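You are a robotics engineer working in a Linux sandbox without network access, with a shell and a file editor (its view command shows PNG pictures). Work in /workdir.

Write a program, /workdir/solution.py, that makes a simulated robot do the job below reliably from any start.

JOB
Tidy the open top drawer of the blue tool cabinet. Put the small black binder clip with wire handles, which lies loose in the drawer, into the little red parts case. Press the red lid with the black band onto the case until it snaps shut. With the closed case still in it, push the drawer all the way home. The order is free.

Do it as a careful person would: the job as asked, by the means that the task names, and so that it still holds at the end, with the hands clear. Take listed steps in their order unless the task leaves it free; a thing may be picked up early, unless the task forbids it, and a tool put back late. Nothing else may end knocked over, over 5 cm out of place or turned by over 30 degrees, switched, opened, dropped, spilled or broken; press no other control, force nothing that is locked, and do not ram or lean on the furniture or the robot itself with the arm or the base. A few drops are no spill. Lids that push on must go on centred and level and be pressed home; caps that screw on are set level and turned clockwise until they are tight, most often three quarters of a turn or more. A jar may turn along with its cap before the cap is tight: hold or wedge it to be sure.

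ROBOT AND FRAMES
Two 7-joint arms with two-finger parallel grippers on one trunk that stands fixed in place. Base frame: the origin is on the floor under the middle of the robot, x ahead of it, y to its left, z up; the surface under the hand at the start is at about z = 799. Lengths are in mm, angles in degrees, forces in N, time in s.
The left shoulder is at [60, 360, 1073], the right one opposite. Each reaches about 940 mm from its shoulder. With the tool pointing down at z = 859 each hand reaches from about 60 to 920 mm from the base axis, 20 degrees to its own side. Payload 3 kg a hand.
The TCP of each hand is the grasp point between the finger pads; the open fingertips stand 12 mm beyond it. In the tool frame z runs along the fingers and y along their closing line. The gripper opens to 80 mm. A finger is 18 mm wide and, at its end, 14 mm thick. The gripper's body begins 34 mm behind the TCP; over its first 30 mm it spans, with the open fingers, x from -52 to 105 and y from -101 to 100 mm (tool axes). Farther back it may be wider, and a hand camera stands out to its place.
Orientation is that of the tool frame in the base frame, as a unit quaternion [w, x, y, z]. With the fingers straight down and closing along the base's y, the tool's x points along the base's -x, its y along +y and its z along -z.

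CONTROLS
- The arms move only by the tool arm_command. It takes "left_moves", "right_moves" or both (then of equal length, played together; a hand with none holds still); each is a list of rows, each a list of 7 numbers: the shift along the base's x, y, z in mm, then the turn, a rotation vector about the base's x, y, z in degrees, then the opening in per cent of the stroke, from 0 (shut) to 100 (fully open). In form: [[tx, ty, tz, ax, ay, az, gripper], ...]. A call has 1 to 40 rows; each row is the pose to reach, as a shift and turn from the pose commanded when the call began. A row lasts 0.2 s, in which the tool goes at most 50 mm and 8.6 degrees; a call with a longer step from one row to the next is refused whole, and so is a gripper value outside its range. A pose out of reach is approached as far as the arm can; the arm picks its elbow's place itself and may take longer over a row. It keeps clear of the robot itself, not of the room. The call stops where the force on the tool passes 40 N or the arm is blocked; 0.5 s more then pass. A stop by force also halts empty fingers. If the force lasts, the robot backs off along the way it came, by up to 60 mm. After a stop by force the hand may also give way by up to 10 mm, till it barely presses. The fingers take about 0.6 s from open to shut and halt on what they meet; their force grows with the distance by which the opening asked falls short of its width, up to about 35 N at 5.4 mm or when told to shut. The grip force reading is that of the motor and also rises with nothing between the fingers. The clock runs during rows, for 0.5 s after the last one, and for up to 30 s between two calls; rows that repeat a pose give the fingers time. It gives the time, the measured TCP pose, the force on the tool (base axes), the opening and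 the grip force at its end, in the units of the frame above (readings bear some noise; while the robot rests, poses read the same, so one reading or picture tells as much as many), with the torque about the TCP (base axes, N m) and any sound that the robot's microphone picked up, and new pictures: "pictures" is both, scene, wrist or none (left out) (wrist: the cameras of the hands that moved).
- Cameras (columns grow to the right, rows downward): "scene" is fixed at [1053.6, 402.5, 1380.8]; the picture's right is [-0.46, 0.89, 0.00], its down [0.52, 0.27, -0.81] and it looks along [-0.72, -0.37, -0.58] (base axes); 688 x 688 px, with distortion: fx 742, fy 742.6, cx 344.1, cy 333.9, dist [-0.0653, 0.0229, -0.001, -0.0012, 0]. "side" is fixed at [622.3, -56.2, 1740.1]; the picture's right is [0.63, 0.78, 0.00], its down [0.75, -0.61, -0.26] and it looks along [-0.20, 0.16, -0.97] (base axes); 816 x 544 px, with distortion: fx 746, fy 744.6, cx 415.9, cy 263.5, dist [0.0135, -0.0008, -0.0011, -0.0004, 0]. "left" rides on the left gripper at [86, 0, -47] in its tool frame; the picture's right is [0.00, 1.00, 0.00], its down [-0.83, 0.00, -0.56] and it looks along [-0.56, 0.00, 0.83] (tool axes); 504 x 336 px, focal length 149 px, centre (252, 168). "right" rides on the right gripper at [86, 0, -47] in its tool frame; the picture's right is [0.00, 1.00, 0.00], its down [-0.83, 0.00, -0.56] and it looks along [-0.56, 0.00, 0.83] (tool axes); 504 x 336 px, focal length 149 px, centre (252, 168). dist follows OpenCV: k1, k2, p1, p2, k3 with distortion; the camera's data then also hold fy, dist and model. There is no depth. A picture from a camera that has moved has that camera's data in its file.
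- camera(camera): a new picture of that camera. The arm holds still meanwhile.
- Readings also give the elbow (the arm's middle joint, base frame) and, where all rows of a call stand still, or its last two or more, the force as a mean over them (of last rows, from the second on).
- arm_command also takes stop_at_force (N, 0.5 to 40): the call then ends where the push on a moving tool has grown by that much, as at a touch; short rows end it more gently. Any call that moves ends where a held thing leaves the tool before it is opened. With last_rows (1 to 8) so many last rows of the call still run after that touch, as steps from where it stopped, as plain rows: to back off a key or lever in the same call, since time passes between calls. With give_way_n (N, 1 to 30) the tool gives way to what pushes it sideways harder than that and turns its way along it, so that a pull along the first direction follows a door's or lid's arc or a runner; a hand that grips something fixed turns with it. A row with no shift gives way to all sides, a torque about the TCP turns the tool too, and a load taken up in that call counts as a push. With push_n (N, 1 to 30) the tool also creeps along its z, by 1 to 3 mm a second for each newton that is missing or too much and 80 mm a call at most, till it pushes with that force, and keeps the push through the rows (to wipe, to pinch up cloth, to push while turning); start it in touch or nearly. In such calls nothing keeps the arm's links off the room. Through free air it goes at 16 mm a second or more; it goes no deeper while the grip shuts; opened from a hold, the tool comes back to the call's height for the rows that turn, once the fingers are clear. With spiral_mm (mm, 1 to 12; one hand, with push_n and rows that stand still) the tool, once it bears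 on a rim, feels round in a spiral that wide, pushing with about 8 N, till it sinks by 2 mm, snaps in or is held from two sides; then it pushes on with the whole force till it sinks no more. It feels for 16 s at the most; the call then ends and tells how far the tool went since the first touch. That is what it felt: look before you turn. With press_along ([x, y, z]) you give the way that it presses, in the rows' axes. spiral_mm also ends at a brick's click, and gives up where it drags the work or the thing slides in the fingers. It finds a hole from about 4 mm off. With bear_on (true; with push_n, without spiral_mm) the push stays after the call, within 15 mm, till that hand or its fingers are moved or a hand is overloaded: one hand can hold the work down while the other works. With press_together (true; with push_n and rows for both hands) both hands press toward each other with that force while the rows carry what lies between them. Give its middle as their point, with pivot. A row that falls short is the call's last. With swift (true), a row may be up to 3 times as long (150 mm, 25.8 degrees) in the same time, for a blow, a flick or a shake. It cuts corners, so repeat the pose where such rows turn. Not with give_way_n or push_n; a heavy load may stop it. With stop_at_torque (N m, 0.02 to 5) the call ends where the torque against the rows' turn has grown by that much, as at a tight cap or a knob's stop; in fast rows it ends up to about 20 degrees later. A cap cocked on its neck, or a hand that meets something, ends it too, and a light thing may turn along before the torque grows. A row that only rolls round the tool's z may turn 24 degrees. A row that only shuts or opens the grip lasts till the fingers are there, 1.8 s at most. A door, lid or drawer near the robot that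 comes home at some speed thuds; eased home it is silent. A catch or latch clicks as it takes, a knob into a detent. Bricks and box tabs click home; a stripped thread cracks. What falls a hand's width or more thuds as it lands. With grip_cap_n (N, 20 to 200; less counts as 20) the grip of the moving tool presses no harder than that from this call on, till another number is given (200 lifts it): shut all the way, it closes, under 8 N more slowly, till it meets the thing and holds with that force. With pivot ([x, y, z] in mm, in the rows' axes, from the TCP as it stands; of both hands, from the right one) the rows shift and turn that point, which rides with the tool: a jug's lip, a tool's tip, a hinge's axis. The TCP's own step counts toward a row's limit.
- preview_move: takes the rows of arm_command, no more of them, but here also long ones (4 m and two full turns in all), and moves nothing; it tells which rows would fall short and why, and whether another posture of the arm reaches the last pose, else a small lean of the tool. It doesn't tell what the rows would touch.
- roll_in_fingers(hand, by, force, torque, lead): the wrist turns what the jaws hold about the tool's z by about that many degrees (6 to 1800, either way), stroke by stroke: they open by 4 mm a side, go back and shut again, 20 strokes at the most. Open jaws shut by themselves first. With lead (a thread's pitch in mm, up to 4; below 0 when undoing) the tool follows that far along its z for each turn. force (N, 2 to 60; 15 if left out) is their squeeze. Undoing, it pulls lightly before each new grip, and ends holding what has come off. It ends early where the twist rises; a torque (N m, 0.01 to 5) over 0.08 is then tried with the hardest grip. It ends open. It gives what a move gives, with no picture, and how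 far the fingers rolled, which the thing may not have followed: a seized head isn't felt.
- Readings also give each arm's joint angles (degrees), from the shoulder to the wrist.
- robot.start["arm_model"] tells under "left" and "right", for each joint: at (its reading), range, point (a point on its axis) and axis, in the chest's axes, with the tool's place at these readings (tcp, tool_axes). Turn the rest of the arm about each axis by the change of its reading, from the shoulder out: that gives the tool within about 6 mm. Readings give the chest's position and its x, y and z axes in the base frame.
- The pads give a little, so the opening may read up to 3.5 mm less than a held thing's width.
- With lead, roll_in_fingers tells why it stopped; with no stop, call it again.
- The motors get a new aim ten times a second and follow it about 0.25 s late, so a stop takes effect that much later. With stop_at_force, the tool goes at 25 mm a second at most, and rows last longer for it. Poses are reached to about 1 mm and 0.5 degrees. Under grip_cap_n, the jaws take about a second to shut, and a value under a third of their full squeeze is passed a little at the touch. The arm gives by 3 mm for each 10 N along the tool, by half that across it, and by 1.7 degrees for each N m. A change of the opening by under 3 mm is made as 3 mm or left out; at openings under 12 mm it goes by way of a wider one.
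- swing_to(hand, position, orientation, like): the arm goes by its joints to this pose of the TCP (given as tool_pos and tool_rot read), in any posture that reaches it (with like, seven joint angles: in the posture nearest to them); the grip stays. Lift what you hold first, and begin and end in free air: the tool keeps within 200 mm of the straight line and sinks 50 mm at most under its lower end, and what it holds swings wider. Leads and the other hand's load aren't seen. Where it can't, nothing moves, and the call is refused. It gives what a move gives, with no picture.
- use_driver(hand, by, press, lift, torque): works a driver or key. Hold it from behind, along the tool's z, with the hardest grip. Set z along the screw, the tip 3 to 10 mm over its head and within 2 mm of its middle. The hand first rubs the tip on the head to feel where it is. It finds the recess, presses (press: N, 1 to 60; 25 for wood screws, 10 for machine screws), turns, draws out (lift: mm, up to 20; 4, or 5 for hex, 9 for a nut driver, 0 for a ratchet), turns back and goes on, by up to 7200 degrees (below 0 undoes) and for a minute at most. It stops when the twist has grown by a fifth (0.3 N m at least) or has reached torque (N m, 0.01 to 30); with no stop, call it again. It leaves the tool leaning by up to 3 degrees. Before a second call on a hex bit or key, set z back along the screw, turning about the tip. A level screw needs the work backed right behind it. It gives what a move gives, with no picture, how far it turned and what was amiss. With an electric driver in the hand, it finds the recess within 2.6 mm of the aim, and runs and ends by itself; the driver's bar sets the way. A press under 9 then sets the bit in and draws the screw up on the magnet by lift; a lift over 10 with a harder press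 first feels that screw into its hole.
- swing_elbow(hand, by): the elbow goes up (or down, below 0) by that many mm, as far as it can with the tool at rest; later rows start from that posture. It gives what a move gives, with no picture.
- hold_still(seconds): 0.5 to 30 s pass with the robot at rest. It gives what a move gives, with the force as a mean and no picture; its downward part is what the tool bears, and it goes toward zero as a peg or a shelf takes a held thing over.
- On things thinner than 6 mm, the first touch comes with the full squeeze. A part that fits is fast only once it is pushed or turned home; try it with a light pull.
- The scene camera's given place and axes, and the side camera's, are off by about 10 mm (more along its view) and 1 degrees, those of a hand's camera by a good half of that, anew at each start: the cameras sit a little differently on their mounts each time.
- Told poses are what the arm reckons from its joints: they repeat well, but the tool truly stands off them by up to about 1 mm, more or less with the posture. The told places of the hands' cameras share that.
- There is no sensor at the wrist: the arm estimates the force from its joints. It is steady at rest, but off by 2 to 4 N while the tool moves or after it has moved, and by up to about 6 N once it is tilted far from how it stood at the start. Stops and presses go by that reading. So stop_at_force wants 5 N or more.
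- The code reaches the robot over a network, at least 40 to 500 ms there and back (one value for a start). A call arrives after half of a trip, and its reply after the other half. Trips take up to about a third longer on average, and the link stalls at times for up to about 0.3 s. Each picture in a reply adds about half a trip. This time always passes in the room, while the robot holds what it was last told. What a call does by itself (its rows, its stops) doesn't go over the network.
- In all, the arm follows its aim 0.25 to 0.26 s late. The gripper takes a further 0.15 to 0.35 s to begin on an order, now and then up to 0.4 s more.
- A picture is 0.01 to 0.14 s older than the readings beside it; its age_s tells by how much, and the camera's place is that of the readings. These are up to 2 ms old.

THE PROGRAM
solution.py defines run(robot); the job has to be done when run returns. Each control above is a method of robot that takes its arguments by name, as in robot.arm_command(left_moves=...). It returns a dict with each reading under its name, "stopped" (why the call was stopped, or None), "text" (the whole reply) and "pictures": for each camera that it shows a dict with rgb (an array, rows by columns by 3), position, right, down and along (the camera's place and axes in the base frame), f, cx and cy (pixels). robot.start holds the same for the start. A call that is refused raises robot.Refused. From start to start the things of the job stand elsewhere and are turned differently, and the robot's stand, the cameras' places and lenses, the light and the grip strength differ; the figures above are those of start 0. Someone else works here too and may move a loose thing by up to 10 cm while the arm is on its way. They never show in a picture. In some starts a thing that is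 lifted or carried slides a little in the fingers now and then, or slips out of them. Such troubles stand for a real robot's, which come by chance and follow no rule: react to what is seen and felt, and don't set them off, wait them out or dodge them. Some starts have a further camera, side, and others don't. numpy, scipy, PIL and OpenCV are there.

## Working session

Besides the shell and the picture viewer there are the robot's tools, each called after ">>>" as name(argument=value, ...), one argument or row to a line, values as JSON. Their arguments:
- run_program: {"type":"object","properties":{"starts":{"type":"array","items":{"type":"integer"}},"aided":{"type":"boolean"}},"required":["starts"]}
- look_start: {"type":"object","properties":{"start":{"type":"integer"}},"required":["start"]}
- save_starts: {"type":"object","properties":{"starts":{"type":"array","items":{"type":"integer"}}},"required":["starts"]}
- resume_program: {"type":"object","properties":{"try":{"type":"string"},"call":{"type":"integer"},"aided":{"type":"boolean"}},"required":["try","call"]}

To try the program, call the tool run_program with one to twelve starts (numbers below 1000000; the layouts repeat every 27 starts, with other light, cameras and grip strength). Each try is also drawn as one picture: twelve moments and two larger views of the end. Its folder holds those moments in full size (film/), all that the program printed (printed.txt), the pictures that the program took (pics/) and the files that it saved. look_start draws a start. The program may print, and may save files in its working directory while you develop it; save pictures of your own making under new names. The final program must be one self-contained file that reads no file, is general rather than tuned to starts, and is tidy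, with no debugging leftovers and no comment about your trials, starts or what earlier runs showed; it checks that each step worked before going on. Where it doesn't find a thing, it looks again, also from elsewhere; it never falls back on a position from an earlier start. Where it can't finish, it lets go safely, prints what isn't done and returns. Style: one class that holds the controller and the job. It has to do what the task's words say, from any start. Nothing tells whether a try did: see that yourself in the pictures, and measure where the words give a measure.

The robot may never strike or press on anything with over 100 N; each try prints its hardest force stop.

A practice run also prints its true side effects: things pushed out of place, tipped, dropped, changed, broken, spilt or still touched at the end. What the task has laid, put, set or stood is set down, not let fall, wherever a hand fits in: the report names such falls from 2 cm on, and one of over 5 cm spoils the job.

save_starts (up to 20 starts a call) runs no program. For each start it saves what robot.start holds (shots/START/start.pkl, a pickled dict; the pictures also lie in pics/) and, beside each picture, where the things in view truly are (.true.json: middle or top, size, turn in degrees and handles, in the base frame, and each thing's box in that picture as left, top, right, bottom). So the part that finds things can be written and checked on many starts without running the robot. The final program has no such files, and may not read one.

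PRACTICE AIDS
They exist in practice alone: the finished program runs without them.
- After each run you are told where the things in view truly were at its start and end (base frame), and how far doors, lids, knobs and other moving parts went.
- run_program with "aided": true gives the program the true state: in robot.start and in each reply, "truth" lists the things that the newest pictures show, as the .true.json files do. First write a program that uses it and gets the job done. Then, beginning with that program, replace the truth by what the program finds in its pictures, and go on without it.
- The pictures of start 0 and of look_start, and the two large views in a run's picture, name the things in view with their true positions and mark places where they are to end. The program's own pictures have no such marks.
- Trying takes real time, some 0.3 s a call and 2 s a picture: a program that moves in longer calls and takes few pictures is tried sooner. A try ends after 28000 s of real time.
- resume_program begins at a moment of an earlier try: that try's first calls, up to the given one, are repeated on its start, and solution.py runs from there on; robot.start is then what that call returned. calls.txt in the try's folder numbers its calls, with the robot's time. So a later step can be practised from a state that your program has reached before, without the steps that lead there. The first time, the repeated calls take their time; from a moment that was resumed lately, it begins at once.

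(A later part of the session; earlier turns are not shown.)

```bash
    def fit_lid(self, attempt):
        grip = self.prepare_case(attempt)
        if grip is None:
            return
        hand = grip.hand
        place = self.pick_up("lid", grip, 65)
        self.held = ("lid", grip, place)
        for nudge in ((0, 0), (0, 0), (2, 0), (-2, 0), (0, 2), (0, -2)):
            plan = self.bring_to_case("lid", grip, place)
            seat = self.seat_pose(plan, grip, place) + np.r_[self.turned((*nudge, 0), plan.pose[3]), 0, 0, 0]
            if self.press_on(hand, seat):
                self.let_go(hand, plan.opening, (plan.hover - plan.pose) * 1.5)
                self.done["lid"] = self.lid_is_on()
                return
            self.move(hand, plan.hover, 10)
        raise RuntimeError("the lid does not snap on")

    def press_on(self, hand, seat):
        """Lower the lid onto its seat and press harder step by step. Tells whether it snapped."""
        arm = self.arms[hand]
        near = self.raised(seat, 5)
        self.move(hand, near, stop_at_force=8)
        self.slide(hand, arm.pose + near - self.measured(hand))
        self.sounds.clear()
        self.slide(hand, self.raised(arm.pose, -14), 2, stop_at_force=5)
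        touch = self.measured(hand)
        for _ in range(10):
            drift = np.r_[(self.measured(hand) - touch)[:2], 0, 0, 0, 0]
            pressing = self.slide(hand, self.raised(arm.pose - drift, -3), 1.5, rest=2)
            print("   press", self.reading[hand + "_contact_force"], self.measured(hand) - touch, self.sounds)
            if self.heard("snap") or not pressing:
                break
        self.slide(hand, self.raised(self.measured(hand), 0.5), 5)
        return self.heard("snap")

    def shut_drawer(self):
        """Push the drawer home by its handle, the hand leaning back from the oven."""
        front = self.DRAWER["handle"][0][0]
        travel = self.face - self.DRAWER["panel"][0][0]
        cabinet = {name: box for name, box in self.furniture().items() if name in self.CABINET}
        options = [SimpleNamespace(pose=np.r_[self.from_frame(self.drawer, (front - 32, v, 921)),
                                              self.drawer[3] + yaw, pitch, 0],
                                   opening=0, cost=abs(v) / 10 + abs(pitch + 22) + abs(self.wrap(yaw, 180)))
                   for v in (0, -80, 80, -160, 160) for yaw, sign in ((0, -1), (-180, 1))
                   for pitch in (sign * 22, sign * 15, sign * 32)]
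        stroke = np.r_[self.turned((1, 0, 0), self.drawer[3]), 0, 0, 0]
        for plan in self.plans(options, rise=50):
            path = self.between([plan.pose, plan.pose + stroke * (travel + 22)])
            track = self.follow(plan.hand, self.joints(plan.hand),
                                np.vstack([self.between([self.arms[plan.hand].pose, *plan.stops, plan.pose]), path]))
            if (track is not None and self.hand_room(path, 0, boxes=cabinet).min() > self.MARGIN
                    and self.arm_room(plan.hand, track[-len(path):], cabinet).min() > self.ARM_MARGIN):
                break
        else:
            raise RuntimeError("no hand can push the drawer home")
        hand = plan.hand
        self.approach(plan)
        self.move(hand, plan.pose, 15)
        lead = (self.finger_balls(0, 1)[:, :3] @ self.tool_axes(plan.pose).T @ stroke[:3]).max() + 2
        home = plan.pose + stroke * (travel + 32 - lead)
        self.sounds.clear()
        self.slide(hand, plan.pose + stroke * 40, 5)
        self.slide(hand, home - stroke * 45, 12)
        self.slide(hand, home - stroke * 8, 4)
        self.slide(hand, home + stroke * 5, 2, stop_at_force=10)
        short = (home - self.measured(hand)) @ stroke
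        print("   shut", short, self.sounds)
        self.move(hand, self.arms[hand].pose - stroke * 60, 15)
        self.drawer[:3] += stroke[:3] * (travel - max(short, 0))
        self.face -= travel - max(short, 0)
        self.things.clear()
        self.done["drawer"] = short < 4

    def recover(self):
        """After a setback: put down what is held, draw the hands back and forget what may have moved."""
        for hand, arm in self.arms.items():
            if arm.load is not None and self.gap(hand) > 0.7:
                self.put_back(*self.held)
            arm.load = None
        for name in ("case", "lid", "clip"):
            self.find(name)

    def run(self):
        self.survey()
        for attempt in range(14):
            try:
                if not self.done["clip"]:
                    self.stow_clip(attempt)
                elif not self.done["lid"]:
                    self.fit_lid(attempt)
                elif not self.done["drawer"]:
                    self.shut_drawer()
            except RuntimeError as setback:
                print("setback:", setback)
                self.recover()
        for hand in self.HANDS:
            self.park(hand)
        print(self.done)


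def run(robot):
    DrawerTidier(robot).run()
E
cat > dev/part_2_see.py <<'E'
    # ------------------------------------------------------------------ looking

    def visit(self, hand, v, z, yaw, pitch):
        """Bring a hand's camera as near to a wished view over the drawer as it can come."""
        options = [SimpleNamespace(pose=np.r_[self.from_frame(self.drawer, (self.face / 2 + du, v + dv, z)),
                                              self.drawer[3] + yaw + turn, pitch + nod, 0],
                                   opening=self.STROKE, cost=(abs(du) + abs(dv)) / 4 + abs(turn) / 2 + abs(nod) / 2)
                   for du, dv, turn, nod in product((0, -40), (0, -60, 60, -120, 120), (0, -30, 30, -60, 60), (0, -15))]
        plan = self.best(options, hands=(hand,), tries=12)
        if plan is not None:
            self.approach(plan)
        return plan is not None

    def tour(self, hand):
        side = 1 if hand == "left" else -1
        wishes = ((130, 1010, 0, 20), (200, 930, side * 80, 15), (40, 930, side * 60, 10),
                  (110, 930, -side * 80, 15), (0, 990, -side * 50, 0))
        return [self.look(hand) for v, *rest in wishes if self.visit(hand, side * v, *rest)]

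E
cat > build.py <<'E'
import glob
open('/workdir/dev/core.py','w').write(''.join(open(f).read() for f in sorted(glob.glob('/workdir/dev/part_*.py'))))
E
cat > dev/aided.py <<'E'
import sys,pickle,time,traceback
from core import *
np.set_printoptions(precision=1,suppress=True,linewidth=160)
NAMES={'binder clip':'clip','red fuse case':'case','fuse case lid':'lid'}
class Rec:
    """records all replies"""
    def __init__(s,robot):
        s.r=robot; s.start=robot.start; s.Refused=robot.Refused; s.T={}; s.log=[]; s.rec('start',{},robot.start)
    def rec(s,n,k,r):
        for t in r.get('truth') or []: s.T[t['name']]=t
        s.log.append((n,k,r,dict(s.T)))
        for l in r['text'].split('\n'):
            if 'leant' in l or l.startswith('heard'): print('   [%d] !!'%(len(s.log)-1),l)
        if r.get('stopped') and 'as was asked' not in r['stopped']: print('   [%d] !!'%(len(s.log)-1),r['stopped'][:130])
        return r
    def __getattr__(s,n): return lambda **k: s.rec(n,k,getattr(s.r,n)(**k))
class Verbose:
    def where(s,p): return np.r_[s.into_frame(s.drawer,p[:3]),p[3]-s.drawer[3],p[4:]]
    def say(s,*a): print('[%d t=%.0f]'%(len(s.robot.log)-1,s.reading['time']),*a)
    def pick_up(s,name,grip,*a):
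        s.say('pick',name,grip.hand,s.where(grip.pose),'w',grip.width); return super().pick_up(name,grip,*a)
    def close_in(s,name,plan):
        if hasattr(plan,'onward'): s.say('drag',name,s.where(s.things[name]),plan.hand,s.where(plan.pose),'open',plan.opening,'by',s.turned(plan.onward[0][:3],-s.drawer[3]))
        return super().close_in(name,plan)
    def bring_to_case(s,*a):
        p=super().bring_to_case(*a); s.say('over case',s.where(s.things['case']),s.where(p.pose)); return p
    def shut_drawer(s):
        s.say('shut'); return super().shut_drawer()
class Aided(Verbose,DrawerTidier):
    def true(s,name):
        t=s.robot.T[[k for k,v in NAMES.items() if v==name][0]]
        return np.array([*t['centre'][:2],s.FLOOR,t['yaw']],float)
    def true_drawer(s):
        d=s.robot.T['top tool cabinet drawer']; yaw=np.degrees(np.arctan2(-d['axis'][1],-d['axis'][0]))
        s.drawer=np.r_[np.array([*d['centre'][:2],0])+s.turned((-103,0,0),yaw),yaw]; s.face=d['now']-18.5
    def look(s,cam):
        s.robot.camera(camera=cam)
    def survey(s):
        s.true_drawer(); s.things={n:s.true(n) for n in('clip','case','lid')}
        s.say('start',{n:s.where(p) for n,p in s.things.items()})
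        s.park('right'); s.say('views',len(s.tour('left'))); s.park('left')
        for c in ('scene','side'):
            if c in s.robot.start['pictures']: s.look(c)
        s.say('views',len(s.tour('right')))
        s.things={n:s.true(n) for n in('clip','case','lid')}
    def confirm(s,name,hand):
        s.look(hand); s.true_drawer(); s.things[name]=s.true(name); return s.things[name]
    def find(s,name):
        if name=='clip' and s.done['clip']: return
        s.true_drawer(); s.things[name]=s.true(name); s.say('found',name,s.where(s.things[name]))
    def active(s): return [h for h in s.HANDS if not s.arms[h].parked][0]
    def clip_is_stowed(s):
        s.look(s.active()); t=s.robot.T['binder clip']; s.say('clip',t['foot_top_z'],s.into_frame(s.true('case'),s.true('clip')[:3]))
        ok=np.linalg.norm((s.true('clip')-s.true('case'))[:2])<25 and t['foot_top_z'][1]<835
        if not ok: s.find('clip')
        return ok
    def lid_is_on(s):
        s.look(s.active()); t=s.robot.T['fuse case lid']; s.say('lid',t['foot_top_z'],s.true('lid')-s.true('case')); return True
    def seat_pose(s,plan,grip,place):
        t=s.robot.T['fuse case lid']; off=np.array([*t['centre'][:2],t['foot_top_z'][0]])-s.measured(grip.hand)[:3]
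        s.say('in hand',s.turned(off,-plan.pose[3]),t['tilt'])
        return np.r_[s.things['case'][:3]+[0,0,40]-off,plan.pose[3:]]
def go(robot,cls):
    rec=Rec(robot); t0=time.process_time()
    try: cls(rec).run()
    except Exception: traceback.print_exc(file=sys.stdout)
    print('cpu %.0f s'%(time.process_time()-t0))
    pickle.dump(rec.log,open('log.pkl','wb'))
E
python3 build.py
cat > solution.py <<'E'
import sys; sys.path.insert(0,'/workdir/dev')
import aided
def run(robot): aided.go(robot,aided.Aided)
E
df -h /workdir | tail -1
```

```text
/dev/vda        252G  1.6G   80G   2% /
```

>>> run_program(
  starts=[0,7],
  aided=true,
)

```text
start 0: the program ran to its end; ended at 248 s after 134 calls; force stops 0; side effects: none; picture: runs/008_start0/film.png
truly, at the start (base frame, mm): binder clip middle [525.0, 198.0, 807.0], turned -166.0 degrees; red fuse case middle [736.0, 120.0, 819.0], turned -170.0 degrees; top tool cabinet drawer middle [531.0, 105.0, 841.0], slid to 330.0 (shut 0.0, open 375.0); lab oven heat dial middle [558.0, -148.0, 1032.0], turned to 0.0 degrees (shut 0.0, open 270.0); lab oven door middle [681.0, -49.0, 1315.0], turned to 0.0 degrees (shut 0.0, open 110.0); fuse case lid middle [445.0, -21.0, 806.0], turned 45.0 degrees
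truly, at the end (base frame, mm): binder clip middle [531.0, 195.0, 807.0], turned -165.0 degrees; red fuse case middle [715.0, 141.0, 819.0], turned -170.0 degrees; top tool cabinet drawer middle [531.0, 105.0, 841.0], slid to 330.0 (shut 0.0, open 375.0)
truly, parts that move: top tool cabinet drawer slides from 0 (shut) to 375 (open) mm: 330 at the start, 330 to 330 on the way, 330 at the end; lab oven heat dial turns from 0 (shut) to 270 (open) degrees: 0 at the start, 0 to 0 on the way, 0 at the end; lab oven door turns from 0 (shut) to 110 (open) degrees: 0 at the start, 0 to 0 on the way, 0 at the end; second tool cabinet drawer slides from 0 (shut) to 375 (open) mm: 0 at the start, 0 to 0 on the way, 0 at the end; third tool cabinet drawer slides from 0 (shut) to 375 (open) mm: 0 at the start, 0 to 0 on the way, 0 at the end
eft [212.4 119.9 838.  -35.    0.    0. ] w 3
[26 t=54] found case [ 207.7  155.6  799.  -125. ]
[26 t=54] drag clip [  33.    61.5  799.  -121. ] left [  63.7   10.8  818.9 -150.   -15.     0. ] open 80.0 by [103.4  37.6   0. ]
[35 t=73] found clip [  33.    61.5  799.  -121. ]
[35 t=73] drag clip [  33.    61.5  799.  -121. ] left [  63.7   10.8  818.9 -150.   -15.     0. ] open 80.0 by [110.   0.   0.]
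[43 t=88] found clip [  34.4   61.5  799.  -120. ]
[43 t=88] drag clip [  34.4   61.5  799.  -120. ] left [  65.2   11.   818.9 -150.   -15.     0. ] open 80.0 by [75.2 27.4  0. ]
[51 t=101] found clip [  34.4   61.5  799.  -120. ]
[51 t=101] drag clip [  34.4   61.5  799.  -120. ] left [  65.2   11.   818.9 -150.   -15.     0. ] open 80.0 by [110.   0.   0.]
[59 t=116] found clip [  34.4   61.5  799.  -120. ]
[59 t=116] drag clip [  34.4   61.5  799.  -120. ] left [  65.2   11.   818.9 -150.   -15.     0. ] open 80.0 by [75.2 27.4  0. ]
[67 t=129] found clip [  35.1   62.2  799.  -120. ]
[67 t=129] drag clip [  35.1   62.2  799.  -120. ] left [  65.9   11.7  818.9 -150.   -15.     0. ] open 80.0 by [110.   0.   0.]
[75 t=143] found clip [  35.1   62.2  799.  -120. ]
[75 t=143] drag clip [  35.1   62.2  799.  -120. ] left [  65.9   11.7  818.9 -150.   -15.     0. ] open 80.0 by [75.2 27.4  0. ]
[83 t=157] found clip [  36.5   62.2  799.  -120. ]
[83 t=157] drag clip [  36.5   62.2  799.  -120. ] left [  67.3   11.7  818.9 -150.   -15.     0. ] open 80.0 by [75.2 27.4  0. ]
[91 t=170] found clip [  36.5   62.2  799.  -120. ]
[91 t=170] drag clip [  36.5   62.2  799.  -120. ] left [  67.3   11.7  818.9 -150.   -15.     0. ] open 80.0 by [110.   0.   0.]
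[99 t=184] found clip [  37.2   62.9  799.  -120. ]
[99 t=184] drag clip [  37.2   62.9  799.  -120. ] left [  68.    12.4  818.9 -150.   -15.     0. ] open 80.0 by [75.2 27.4  0. ]
[107 t=198] found clip [  37.9   63.6  799.  -120. ]
[107 t=198] drag clip [  37.9   63.6  799.  -120. ] left [ 82.   22.1 819.9  45.   30.    0. ] open 80.0 by [80.  0.  0.]
[116 t=216] found clip [  37.9   63.6  799.  -120. ]
[116 t=216] drag clip [  37.9   63.6  799.  -120. ] left [ 72.   15.  819.9  30.   30.    0. ] open 80.0 by [75.2 27.4  0. ]
[124 t=228] found clip [  37.9   63.6  799.  -120. ]
[124 t=228] drag clip [  37.9   63.6  799.  -120. ] left [ 82.   22.1 819.9  45.   30.    0. ] open 80.0 by [80.  0.  0.]
[132 t=241] found clip [  39.4   63.6  799.  -120. ]
{'clip': False, 'lid': False, 'drawer': False}
cpu 32 s

start 7: the program ran to its end; ended at 243 s after 134 calls; force stops 0; side effects: none; picture: runs/008_start7/film.png
truly, at the start (base frame, mm): binder clip middle [368.0, 100.0, 807.0], turned 89.0 degrees; red fuse case middle [544.0, 211.0, 819.0], turned 105.0 degrees; top tool cabinet drawer middle [602.0, -35.0, 841.0], slid to 330.0 (shut 0.0, open 375.0); lab oven heat dial middle [855.0, -8.0, 1032.0], turned to -0.0 degrees (shut 0.0, open 270.0); lab oven door middle [756.0, 115.0, 1315.0], turned to 0.0 degrees (shut 0.0, open 110.0); fuse case lid middle [728.0, -120.0, 806.0], turned 135.0 degrees
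truly, at the end (base frame, mm): binder clip middle [431.0, 104.0, 824.0], turned 91.0 degrees; red fuse case middle [524.0, 190.0, 819.0], turned 105.0 degrees; top tool cabinet drawer middle [602.0, -35.0, 841.0], slid to 330.0 (shut 0.0, open 375.0)
truly, parts that move: top tool cabinet drawer slides from 0 (shut) to 375 (open) mm: 330 at the start, 330 to 330 on the way, 330 at the end; lab oven heat dial turns from 0 (shut) to 270 (open) degrees: -0 at the start, -0 to -0 on the way, -0 at the end; lab oven door turns from 0 (shut) to 110 (open) degrees: 0 at the start, 0 to 0 on the way, 0 at the end; second tool cabinet drawer slides from 0 (shut) to 375 (open) mm: 0 at the start, 0 to 0 on the way, 0 at the end
t=140] found lid [ 132.  -149.2  799.    90. ]
[69 t=140] found clip [ 80.4 219.2 799.   46. ]
[69 t=140] pick clip left [ 94.1 206.  815.4 -44.   10.    0. ] w 32
setback: the clip was not gripped properly
[76 t=151] found case [206.9 214.3 799.   60. ]
[76 t=151] found lid [ 132.  -149.2  799.    90. ]
[76 t=151] found clip [ 80.4 219.2 799.   46. ]
[76 t=151] pick clip left [ 94.1 206.  815.4 -44.   10.    0. ] w 32
setback: the clip was not gripped properly
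[83 t=162] found case [206.9 214.3 799.   60. ]
[83 t=162] found lid [ 132.  -149.2  799.    90. ]
[83 t=162] found clip [ 80.4 219.2 799.   46. ]
[83 t=162] pick clip left [ 94.1 206.  815.4 -44.   10.    0. ] w 32
setback: the clip was not gripped properly
[90 t=173] found case [206.9 214.3 799.   60. ]
[90 t=173] found lid [ 132.  -149.2  799.    90. ]
[90 t=173] found clip [ 80.4 219.2 799.   46. ]
[90 t=173] pick clip left [ 94.1 206.  815.4 -44.   10.    0. ] w 32
setback: the clip was not gripped properly
[97 t=184] found case [206.9 214.3 799.   60. ]
[97 t=184] found lid [ 132.  -149.2  799.    90. ]
[97 t=184] found clip [ 80.4 219.2 799.   46. ]
[97 t=184] pick clip left [ 94.1 206.  815.4 -44.   10.    0. ] w 32
setback: the clip was not gripped properly
[104 t=194] found case [206.9 214.3 799.   60. ]
[104 t=194] found lid [ 132.  -149.2  799.    90. ]
[104 t=194] found clip [ 80.4 219.2 799.   46. ]
[104 t=194] pick clip left [ 94.1 206.  815.4 -44.   10.    0. ] w 32
setback: the clip was not gripped properly
[111 t=205] found case [206.9 214.3 799.   60. ]
[111 t=205] found lid [ 132.  -149.2  799.    90. ]
[111 t=205] found clip [ 80.4 219.2 799.   46. ]
[111 t=205] pick clip left [ 94.1 206.  815.4 -44.   10.    0. ] w 32
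setback: the clip was not gripped properly
[118 t=216] found case [206.9 214.3 799.   60. ]
[118 t=216] found lid [ 132.  -149.2  799.    90. ]
[118 t=216] found clip [ 80.4 219.2 799.   46. ]
[118 t=216] pick clip left [ 94.1 206.  815.4 -44.   10.    0. ] w 32
setback: the clip was not gripped properly
[125 t=227] found case [206.9 214.3 799.   60. ]
[125 t=227] found lid [ 132.  -149.2  799.    90. ]
[125 t=227] found clip [ 80.4 219.2 799.   46. ]
[125 t=227] pick clip left [ 94.1 206.  815.4 -44.   10.    0. ] w 32
setback: the clip was not gripped properly
[132 t=238] found case [206.9 214.3 799.   60. ]
[132 t=238] found lid [ 132.  -149.2  799.    90. ]
[132 t=238] found clip [ 80.4 219.2 799.   46. ]
{'clip': False, 'lid': False, 'drawer': False}
cpu 9 s
```

```bash
cd /workdir && ls dev runs && wc -l dev/*.py && cat dev/part_0_head.py
```

```text
dev:
__pycache__
aided.py
base.py
cam.py
core.py
part_0_head.py
part_1_robot.py
part_2_see.py
part_3_job.py

runs:
002_start3
003_start6
004_start6
005_start6
006_start4
007_start13
008_start0
008_start7
   68 dev/aided.py
   28 dev/base.py
   32 dev/cam.py
  800 dev/core.py
  128 dev/part_0_head.py
  271 dev/part_1_robot.py
   19 dev/part_2_see.py
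  382 dev/part_3_job.py
 1728 total
"""Put the binder clip into the parts case, snap the lid on and shut the drawer.

Lengths are in mm, angles in degrees. A hand pose is (x, y, z, yaw, pitch, roll) in the base
frame, with the fingers straight down at zero pitch and roll; a thing's place is (x, y, z, yaw)
of the middle of its foot. The drawer frame has its origin under the middle of the drawer's
inner front wall, u running toward the cabinet and v to the left.
"""
from itertools import islice, product
from types import SimpleNamespace

import cv2
import numpy as np
from scipy import ndimage
from scipy.cluster.hierarchy import fclusterdata
from scipy.optimize import least_squares
from scipy.spatial.transform import Rotation


class DrawerTidier:
    HANDS = ("left", "right")
    CAMERAS = ("left", "right", "scene", "side")

    # The furniture, as boxes (low corner, high corner). The cabinet's u counts from its face.
    FLOOR = 799.0
    HALF_WIDTH = 300.5
    DEPTH = 397.0
    DRAWER = {
        "floor": ((0, -303, 780), (400, 303, FLOOR)),
        "front wall": ((-4, -303, 780), (0, 303, 901)),
        "back wall": ((DEPTH, -303, 780), (400, 303, 901)),
        "left wall": ((0, HALF_WIDTH, 780), (400, 303, 901)),
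        "right wall": ((0, -303, 780), (400, -HALF_WIDTH, 901)),
        "panel": ((-19, -316, 783), (-4, 316, 931)),
        "handle": ((-53, -291, 905), (-19, 291, 928.5)),
    }
    CABINET = {
        "rail": ((0, -336, 935), (450, 336, 976)),
        "left side": ((0, 316, 0), (450, 336, 935)),
        "right side": ((0, -336, 0), (450, -316, 935)),
        "lower drawers": ((-34, -316, 0), (450, 316, 780)),
        "oven base": ((0, -250, 976), (500, 250, 1080)),
        "oven door": ((-10, -255, 1080), (500, 255, 1600)),
        "oven dial": ((-26, -184, 1008), (0, -136, 1056)),
        "oven handle": ((-74, -219, 1190), (-10, -191, 1440)),
    }

    # The loose things. The clip's wire handles point along its +y.
    SIZE = {"case": (90.0, 50.0, 40.0), "lid": (92.0, 52.0, 13.5), "clip": (32.0, 53.0, 17.0)}
    CLIP_BODY_Y = -18.0

    # The robot.
    TIP = 12.0
    FINGER_HALF_WIDTH = 9.0
    FINGER_THICKNESS = 14.0
    STROKE = 80.0
    MARGIN = 4.0
    TRAVEL_MARGIN = 8.0
    ARM_MARGIN = 8.0

    def __init__(self, robot):
        self.robot = robot
        self.reading = robot.start
        self.sounds = []
        chest = np.array(robot.start["chest position"])
        self.arms = {}
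        for hand in self.HANDS:
            model = {key: np.array(value, float) for key, value in robot.start["arm_model"][hand].items()}
            model["point"] += chest
            model["tcp"] += chest
            self.arms[hand] = SimpleNamespace(**model, pose=np.zeros(6), parked=False, load=None,
                                              opening=self.gap(hand))
            self.arms[hand].pose = self.measured(hand)
        self.mounts = {name: np.zeros(6) for name in self.CAMERAS}
        self.drawer = np.zeros(4)
        self.face = 0.0
        self.marks = np.zeros((0, 3))
        self.things = {}
        self.done = {"clip": False, "lid": False, "drawer": False}

    # ------------------------------------------------------------------ geometry

    @staticmethod
    def wrap(angle, period=360.0):
        return (angle + period / 2) % period - period / 2

    @staticmethod
    def turned(points, yaw):
        """Points turned about the vertical."""
        cos, sin = np.cos(np.radians(yaw)), np.sin(np.radians(yaw))
        x, y, z = np.moveaxis(np.asarray(points, float), -1, 0)
        return np.stack(np.broadcast_arrays(cos * x - sin * y, sin * x + cos * y, z), -1)

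    def from_frame(self, place, points):
        place = np.asarray(place, float)
        return self.turned(points, place[..., 3]) + place[..., :3]

    def into_frame(self, place, points):
        return self.turned(np.asarray(points, float) - place[:3], -place[3])

    @staticmethod
    def tool_axes(poses):
        angles = np.asarray(poses, float)[..., [3, 5, 4]]
        return Rotation.from_euler("ZXY", angles, degrees=True).as_matrix() * [-1, 1, -1]

    @staticmethod
    def raised(pose, height):
        return pose + [0, 0, height, 0, 0, 0]

    def outline(self, name):
        length, width, height = self.SIZE[name]
        return (-length / 2, -width / 2, 0), (length / 2, width / 2, height)

    def furniture(self):
        """The drawer's and the cabinet's boxes as name: (frame, low corner, high corner)."""
        cabinet = np.r_[self.from_frame(self.drawer, (self.face, 0, 0)), self.drawer[3]]
        boxes = {name: (self.drawer, *box) for name, box in self.DRAWER.items()}
        return boxes | {name: (cabinet, *box) for name, box in self.CABINET.items()}

    def obstacles(self):
        return self.furniture() | {name: (place, *self.outline(name)) for name, place in self.things.items()}

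    def distance(self, points, box):
        """Signed distance of points from a box."""
        frame, low, high = box
        local = self.into_frame(frame, points)
        beyond = np.maximum(low - local, local - high)
        return np.linalg.norm(np.maximum(beyond, 0), axis=-1) + np.minimum(beyond.max(-1), 0)
```

```bash
cd /workdir && cat dev/part_1_robot.py
```

```text
    # ------------------------------------------------------------------ the robot's shape

    def finger_balls(self, opening, side):
        """Balls (x, y, z, radius) in the tool frame that outline one finger."""
        levels = ((10, 14), (2, 14), (-6, 16), (-14, 21), (-22, 25), (-32, 28))
        return np.array([(x, side * (opening / 2 + y), z, 2)
                         for z, thickness in levels for x in (-7, 7) for y in (2, thickness - 2)])

    @staticmethod
    def hand_parts():
        """Balls in the tool frame that outline the palm, its block, the camera and the flange."""
        across, upward = np.linspace(-97, 96, 14), np.linspace(-41, -120, 7)
        palm = [(x * (1 + (-41 - z) / 120), y, z, 6) for x in (-14, 14) for y in across for z in upward
                if y in across[[0, -1]] or z in upward[[0, 3, -1]]]
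        block = [(-48, y, z, 5) for y in (-14, 0, 14) for z in (-48, -63, -78)]
        camera = [(x, y, z, 5) for y in (-9, 9) for x, z in ((92, -48), (105, -57), (97, -71), (83, -62))]
        stalk = [(x, 0, z, 8) for x, z in ((72, -70), (58, -78), (44, -86))]
        flange = [(0, 0, z, r) for z, r in ((-100, 36), (-130, 46), (-165, 47), (-200, 49), (-230, 49))]
        return [np.array(part, float) for part in (palm, block, camera + stalk, flange)]

    def chain(self, hand, joints):
        """Joint points, joint axes, TCP and tool axes at these joint angles."""
        arm = self.arms[hand]
        steps = Rotation.from_rotvec(arm.axis * (joints - arm.at)[:, None], degrees=True).as_matrix()
        turn, shift = np.eye(3), np.zeros(3)
        points, axes = np.empty((7, 3)), np.empty((7, 3))
        for i, step in enumerate(steps):
            points[i], axes[i] = turn @ arm.point[i] + shift, turn @ arm.axis[i]
            turn = turn @ step
            shift = points[i] - turn @ arm.point[i]
        return points, axes, turn @ arm.tcp + shift, turn @ arm.tool_axes.T

    def arm_balls(self, hand, joints):
        """Balls in the base frame that outline the arm from the shoulder to the wrist."""
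        points, axes, tcp, tool = self.chain(hand, joints)
        shoulder, upper, elbow, wrist = points[1:5]
        back, aside = axes[4] * np.sign(axes[4] @ (elbow - wrist)), -axes[5]
        head = tcp - 207 * tool[:, 2]
        balls = [(shoulder + share * (upper - shoulder), 68) for share in (0.25, 0.5, 0.75)]
        balls += [(elbow + out * axes[3], 62) for out in (-55, 0, 55)]
        balls += [(wrist + far * back + out * aside, radius) for far, out, radius in (
            (300, 0, 62), (250, 0, 62), (200, 20, 60), (150, 65, 38), (105, 85, 38), (60, 90, 42),
            (0, 85, 52), (0, 40, 52), (0, -5, 52))]
        balls += [((wrist + head) / 2 + 15 * aside, 52), (head + 25 * aside, 46)]
        return np.array([(*centre, radius) for centre, radius in balls])

    def follow(self, hand, joints, poses):
        """The joint angles that the arm passes along the poses; None if it cannot follow them."""
        low, high = self.arms[hand].range.T + [[8], [-8]]
        low[3] = 40
        low, high = np.minimum(low, joints - 1), np.maximum(high, joints + 1)
        track = []
        for pose, goal in zip(poses, self.tool_axes(poses)):
            points, axes, tcp, tool = self.chain(hand, joints)
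            error = np.r_[(pose[:3] - tcp) / 1000, np.cross(tool.T, goal.T).sum(0) / 2]
            jacobian = np.r_[np.cross(axes, (tcp - points) / 1000).T, axes.T]
            step = np.degrees(jacobian.T @ np.linalg.solve(jacobian @ jacobian.T + 1e-5 * np.eye(6), error))
            joints = joints + step
            if abs(step).max() > 16 or (joints < low).any() or (joints > high).any():
                return None
            track.append(joints)
        return track

    def room_around(self, balls, boxes):
        """For each set of balls, the least distance from the boxes."""
        room = np.full(balls.shape[:-2], 999.0)
        corners = np.array(list(product(*zip(balls.min((0, 1))[:3], balls.max((0, 1))[:3]))))
        for box in boxes:
            local = self.into_frame(box[0], corners)
            if (local.min(0) - box[2]).max() < 100 and (box[1] - local.max(0)).max() < 100:
                room = np.minimum(room, (self.distance(balls[..., :3], box) - balls[..., 3]).min(-1))
        return room

    def hand_room(self, poses, opening, touch=(), load=None, boxes=None):
        """Free room round the hand at each pose; fingers and load may meet the boxes named in touch."""
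        poses = np.atleast_2d(poses)
        boxes = boxes or self.obstacles()
        axes = self.tool_axes(poses)

        def placed(balls):
            centres = balls[:, :3] @ axes.transpose(0, 2, 1) + poses[:, None, :3]
            return np.dstack([centres, np.broadcast_to(balls[:, 3], centres.shape[:2])])

        tips = [self.finger_balls(opening, side) for side in (-1, 1)] + ([] if load is None else [load])
        others = [box for name, box in boxes.items() if name not in touch]
        return np.minimum(self.room_around(placed(np.vstack(self.hand_parts())), boxes.values()),
                          self.room_around(placed(np.vstack(tips)), others))

    def arm_room(self, hand, track, boxes=None):
        balls = np.array([self.arm_balls(hand, joints) for joints in track])
        return self.room_around(balls, (boxes or self.obstacles()).values())

    # ------------------------------------------------------------------ planning

    @staticmethod
    def between(stops, step=15.0, turn=5.0):
        """Poses from the first stop on through the others, at most a step and a turn apart."""
        poses = []
        for start, end in zip(stops, stops[1:]):
            change = end - start
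            count = np.ceil(max(np.linalg.norm(change[:3]) / step, np.linalg.norm(change[3:]) / turn, 1))
            poses += [start + change * i / count for i in range(1, int(count) + 1)]
        return np.array(poses)

    def detours(self, pose):
        """Ways out from a pose into the free air over the drawer, the shortest first."""
        u, v, z = self.into_frame(self.drawer, pose[:3])

        def inward(to_u, height, upright):
            spot = self.from_frame(self.drawer, (to_u, np.clip(v, -170, 170), max(z, height)))
            return np.r_[spot, pose[3], pose[4:] * (1 - upright)]

        middle = self.face / 2
        back = pose - np.r_[70 * self.tool_axes(pose)[:, 2], 0, 0, 0]
        return [[], [inward(middle, 885, 1)], [self.raised(pose, max(985 - z, 30))], [back],
                [back, inward(middle, 940, 1)], [inward(middle - 40, 1010, 1)], [inward(20, 1060, 0.5)],
                [np.r_[self.from_frame(self.drawer, (u - 90, v, max(z, 1010))), pose[3:]]]]

    def route(self, hand, goal, opening, load=None, onward=()):
        """Stops that bring the hand to the goal clear of everything, such that it can go onward."""
        start, joints = self.arms[hand].pose, self.joints(hand)
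        boxes = self.obstacles()
        direct = self.follow(hand, joints, self.between([start, goal, *onward]))
        if direct is not None and self.arm_room(hand, direct[-1:])[0] < 0:
            return None
        need = min(self.TRAVEL_MARGIN, self.hand_room([start, goal], opening, load=load).min() - 1)
        arm_need = min(self.ARM_MARGIN, self.arm_room(hand, [joints])[0] - 1)

        def clear(*stops):
            if len(stops) < 2:
                return True
            return self.hand_room(self.between(stops), opening, load=load, boxes=boxes).min() >= need

        if direct is not None and clear(start, goal) and self.arm_room(hand, direct).min() >= arm_need:
            return [goal]
        outs = [way for way in self.detours(start) if clear(start, *way)]
        ins = [way[::-1] for way in self.detours(goal) if clear(goal, *way)]
        routes = [[start, *out, *back, goal] for out, back in product(outs, ins)][1:]
        routes.sort(key=lambda stops: np.linalg.norm(np.diff(stops, axis=0)[:, :3], axis=1).sum())
        for stops in islice((stops for stops in routes if clear(*stops)), 2 if direct is None else 6):
            track = self.follow(hand, joints, self.between([*stops, *onward]))
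            if track is not None and self.arm_room(hand, track, boxes).min() >= arm_need:
                return stops[1:]
        return None

    def aimed(self, hand, pose):
        """The pose with the yaw that the wrist can reach, and a measure of how awkward it is."""
        reach = pose[:3] - 207 * self.tool_axes(pose)[:, 2] - self.arms[hand].point[1]
        bearing = np.degrees(np.arctan2(reach[1], reach[0]))
        twist = self.wrap(pose[3] - bearing + 45)
        stretch = np.linalg.norm(reach)
        awkward = max(abs(twist) - 120, 0) * 0.6 + max(stretch - 680, 300 - stretch, 0) * 0.25
        if abs(twist) > 168 or stretch > 800:
            awkward = np.inf
        return np.r_[pose[:3], bearing - 45 + twist, pose[4:]], awkward

    def plans(self, options, touch=(), hands=HANDS, load=None, rise=0.0, tries=30):
        """Feasible plans for the options, the best first.

        An option has a pose, an opening and a cost, and may have poses to go onward through. Its
        plan adds the hand, the hover pose that lies rise away from it and the route to there.
        """
        ranked = []
        for opening in {option.opening for option in options}:
            group = [option for option in options if option.opening == opening]
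            rooms = self.hand_room([option.pose for option in group], opening, touch, load)
            for option, room in zip(group, rooms):
                for hand in hands if room >= self.MARGIN else ():
                    pose, awkward = self.aimed(hand, option.pose)
                    arm = self.arms[hand]
                    cost = (option.cost + awkward + 2.0 * max(16 - room, 0) + 10 * arm.parked
                            + 0.02 * abs(pose[3] - arm.pose[3]))
                    if np.isfinite(cost):
                        ranked.append((cost, hand, pose, option))
        for cost, hand, pose, option in sorted(ranked, key=lambda entry: entry[0])[:tries]:
            onward = [pose + change for change in getattr(option, "onward", ())]
            for way in (np.array([0, 0, 1.0]), -self.tool_axes(pose)[:, 2]):
                hover = pose + np.r_[way * rise / way[2], 0, 0, 0]
                path = self.between([hover, pose, *onward], step=8)
                if self.hand_room(path, option.opening, touch, load).min() >= self.MARGIN - 0.5:
                    stops = self.route(hand, hover, option.opening, load, [pose, *onward])
                    if stops is not None:
                        yield SimpleNamespace(**vars(option) | dict(hand=hand, pose=pose, hover=hover, stops=stops))
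                    break

    def best(self, options, **how):
        return next(self.plans(options, **how), None)

    # ------------------------------------------------------------------ moving

    def joints(self, hand):
        return np.array(self.reading[hand + "_joint angles"], float)

    def gap(self, hand):
        return self.reading[hand + "_grip_width"]

    def measured(self, hand):
        w, x, y, z = self.reading[hand + "_tool_rot"]
        turn = Rotation.from_matrix(Rotation.from_quat([x, y, z, w]).as_matrix() * [-1, 1, -1])
        yaw, roll, pitch = turn.as_euler("ZXY", degrees=True)
        known = self.arms[hand].pose[3]
        return np.r_[self.reading[hand + "_tool_pos"], known + self.wrap(yaw - known), pitch, roll]

    def note(self, reading):
        self.reading = reading
        self.sounds += [line for line in reading["text"].splitlines() if line.startswith("heard")]

    def heard(self, sound):
        return any(sound in line for line in self.sounds)

    def slide(self, hand, goal, step=40.0, rest=0, **limits):
        """Move straight to the goal. Tells whether the move ran to its end."""
        arm = self.arms[hand]
        poses = self.between([arm.pose, goal], step, turn=7.0)
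        poses = np.vstack([poses] + [goal] * rest)
        for first in range(0, len(poses), 24):
            part = poses[first:first + 24]
            turns = Rotation.from_matrix(self.tool_axes(part) @ self.tool_axes(arm.pose).T)
            grip = np.full(len(part), np.clip(100 * arm.opening / self.STROKE, 0, 100))
            rows = np.c_[part[:, :3] - arm.pose[:3], turns.as_rotvec(degrees=True), grip]
            self.note(self.robot.arm_command(**{hand + "_moves": rows.tolist()}, **limits))
            arm.pose, arm.parked = part[-1], False
            if self.reading["stopped"]:
                arm.pose = self.measured(hand)
                return False
        return True

    def move(self, hand, goal, step=40.0, **limits):
        """Move straight through free air; anything in the way is a setback."""
        if not self.slide(hand, goal, step, **limits):
            raise RuntimeError(f"the {hand} hand was stopped: {self.reading['stopped']}")
        error = self.measured(hand) - goal
        if np.linalg.norm(error[:3]) > 6 or abs(error[3:]).max() > 3:
            self.arms[hand].pose = self.measured(hand)
            raise RuntimeError(f"the {hand} hand fell short of its goal")

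    def travel(self, hand, stops):
        """Pass through planned stops, slowly where there is little room."""
        arm = self.arms[hand]
        for goal in stops:
            if abs(goal - arm.pose).max() > 0.3:
                room = self.hand_room(self.between([arm.pose, goal]), arm.opening, load=arm.load).min()
                self.move(hand, goal, np.clip(room, 15, 20 if arm.load is not None else 40))

    def set_grip(self, hand, opening):
        arm = self.arms[hand]
        if arm.opening != opening:
            arm.opening = opening
            self.slide(hand, arm.pose, rest=2)

    def park(self, hand):
        """Take the hand out of the way, to its own side of the robot."""
        side = 1 if hand == "left" else -1
        if self.arms[hand].parked:
            return
        for x, y, z in ((270, 540, 1130), (200, 620, 1130), (330, 450, 1130)):
            goal = np.array([x, side * y, z, side * 30 - 20, 0, 0], float)
            stops = self.route(hand, goal, self.arms[hand].opening)
            if stops is not None:
                self.travel(hand, stops)
                self.arms[hand].parked = True
                return
        raise RuntimeError(f"no clear way to park the {hand} hand")

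    def approach(self, plan):
        """Bring the plan's hand to its hover pose, with the other hand out of the way."""
        self.park("right" if plan.hand == "left" else "left")
        if self.arms[plan.hand].load is None:
            self.arms[plan.hand].opening = plan.opening
        self.travel(plan.hand, plan.stops)
```

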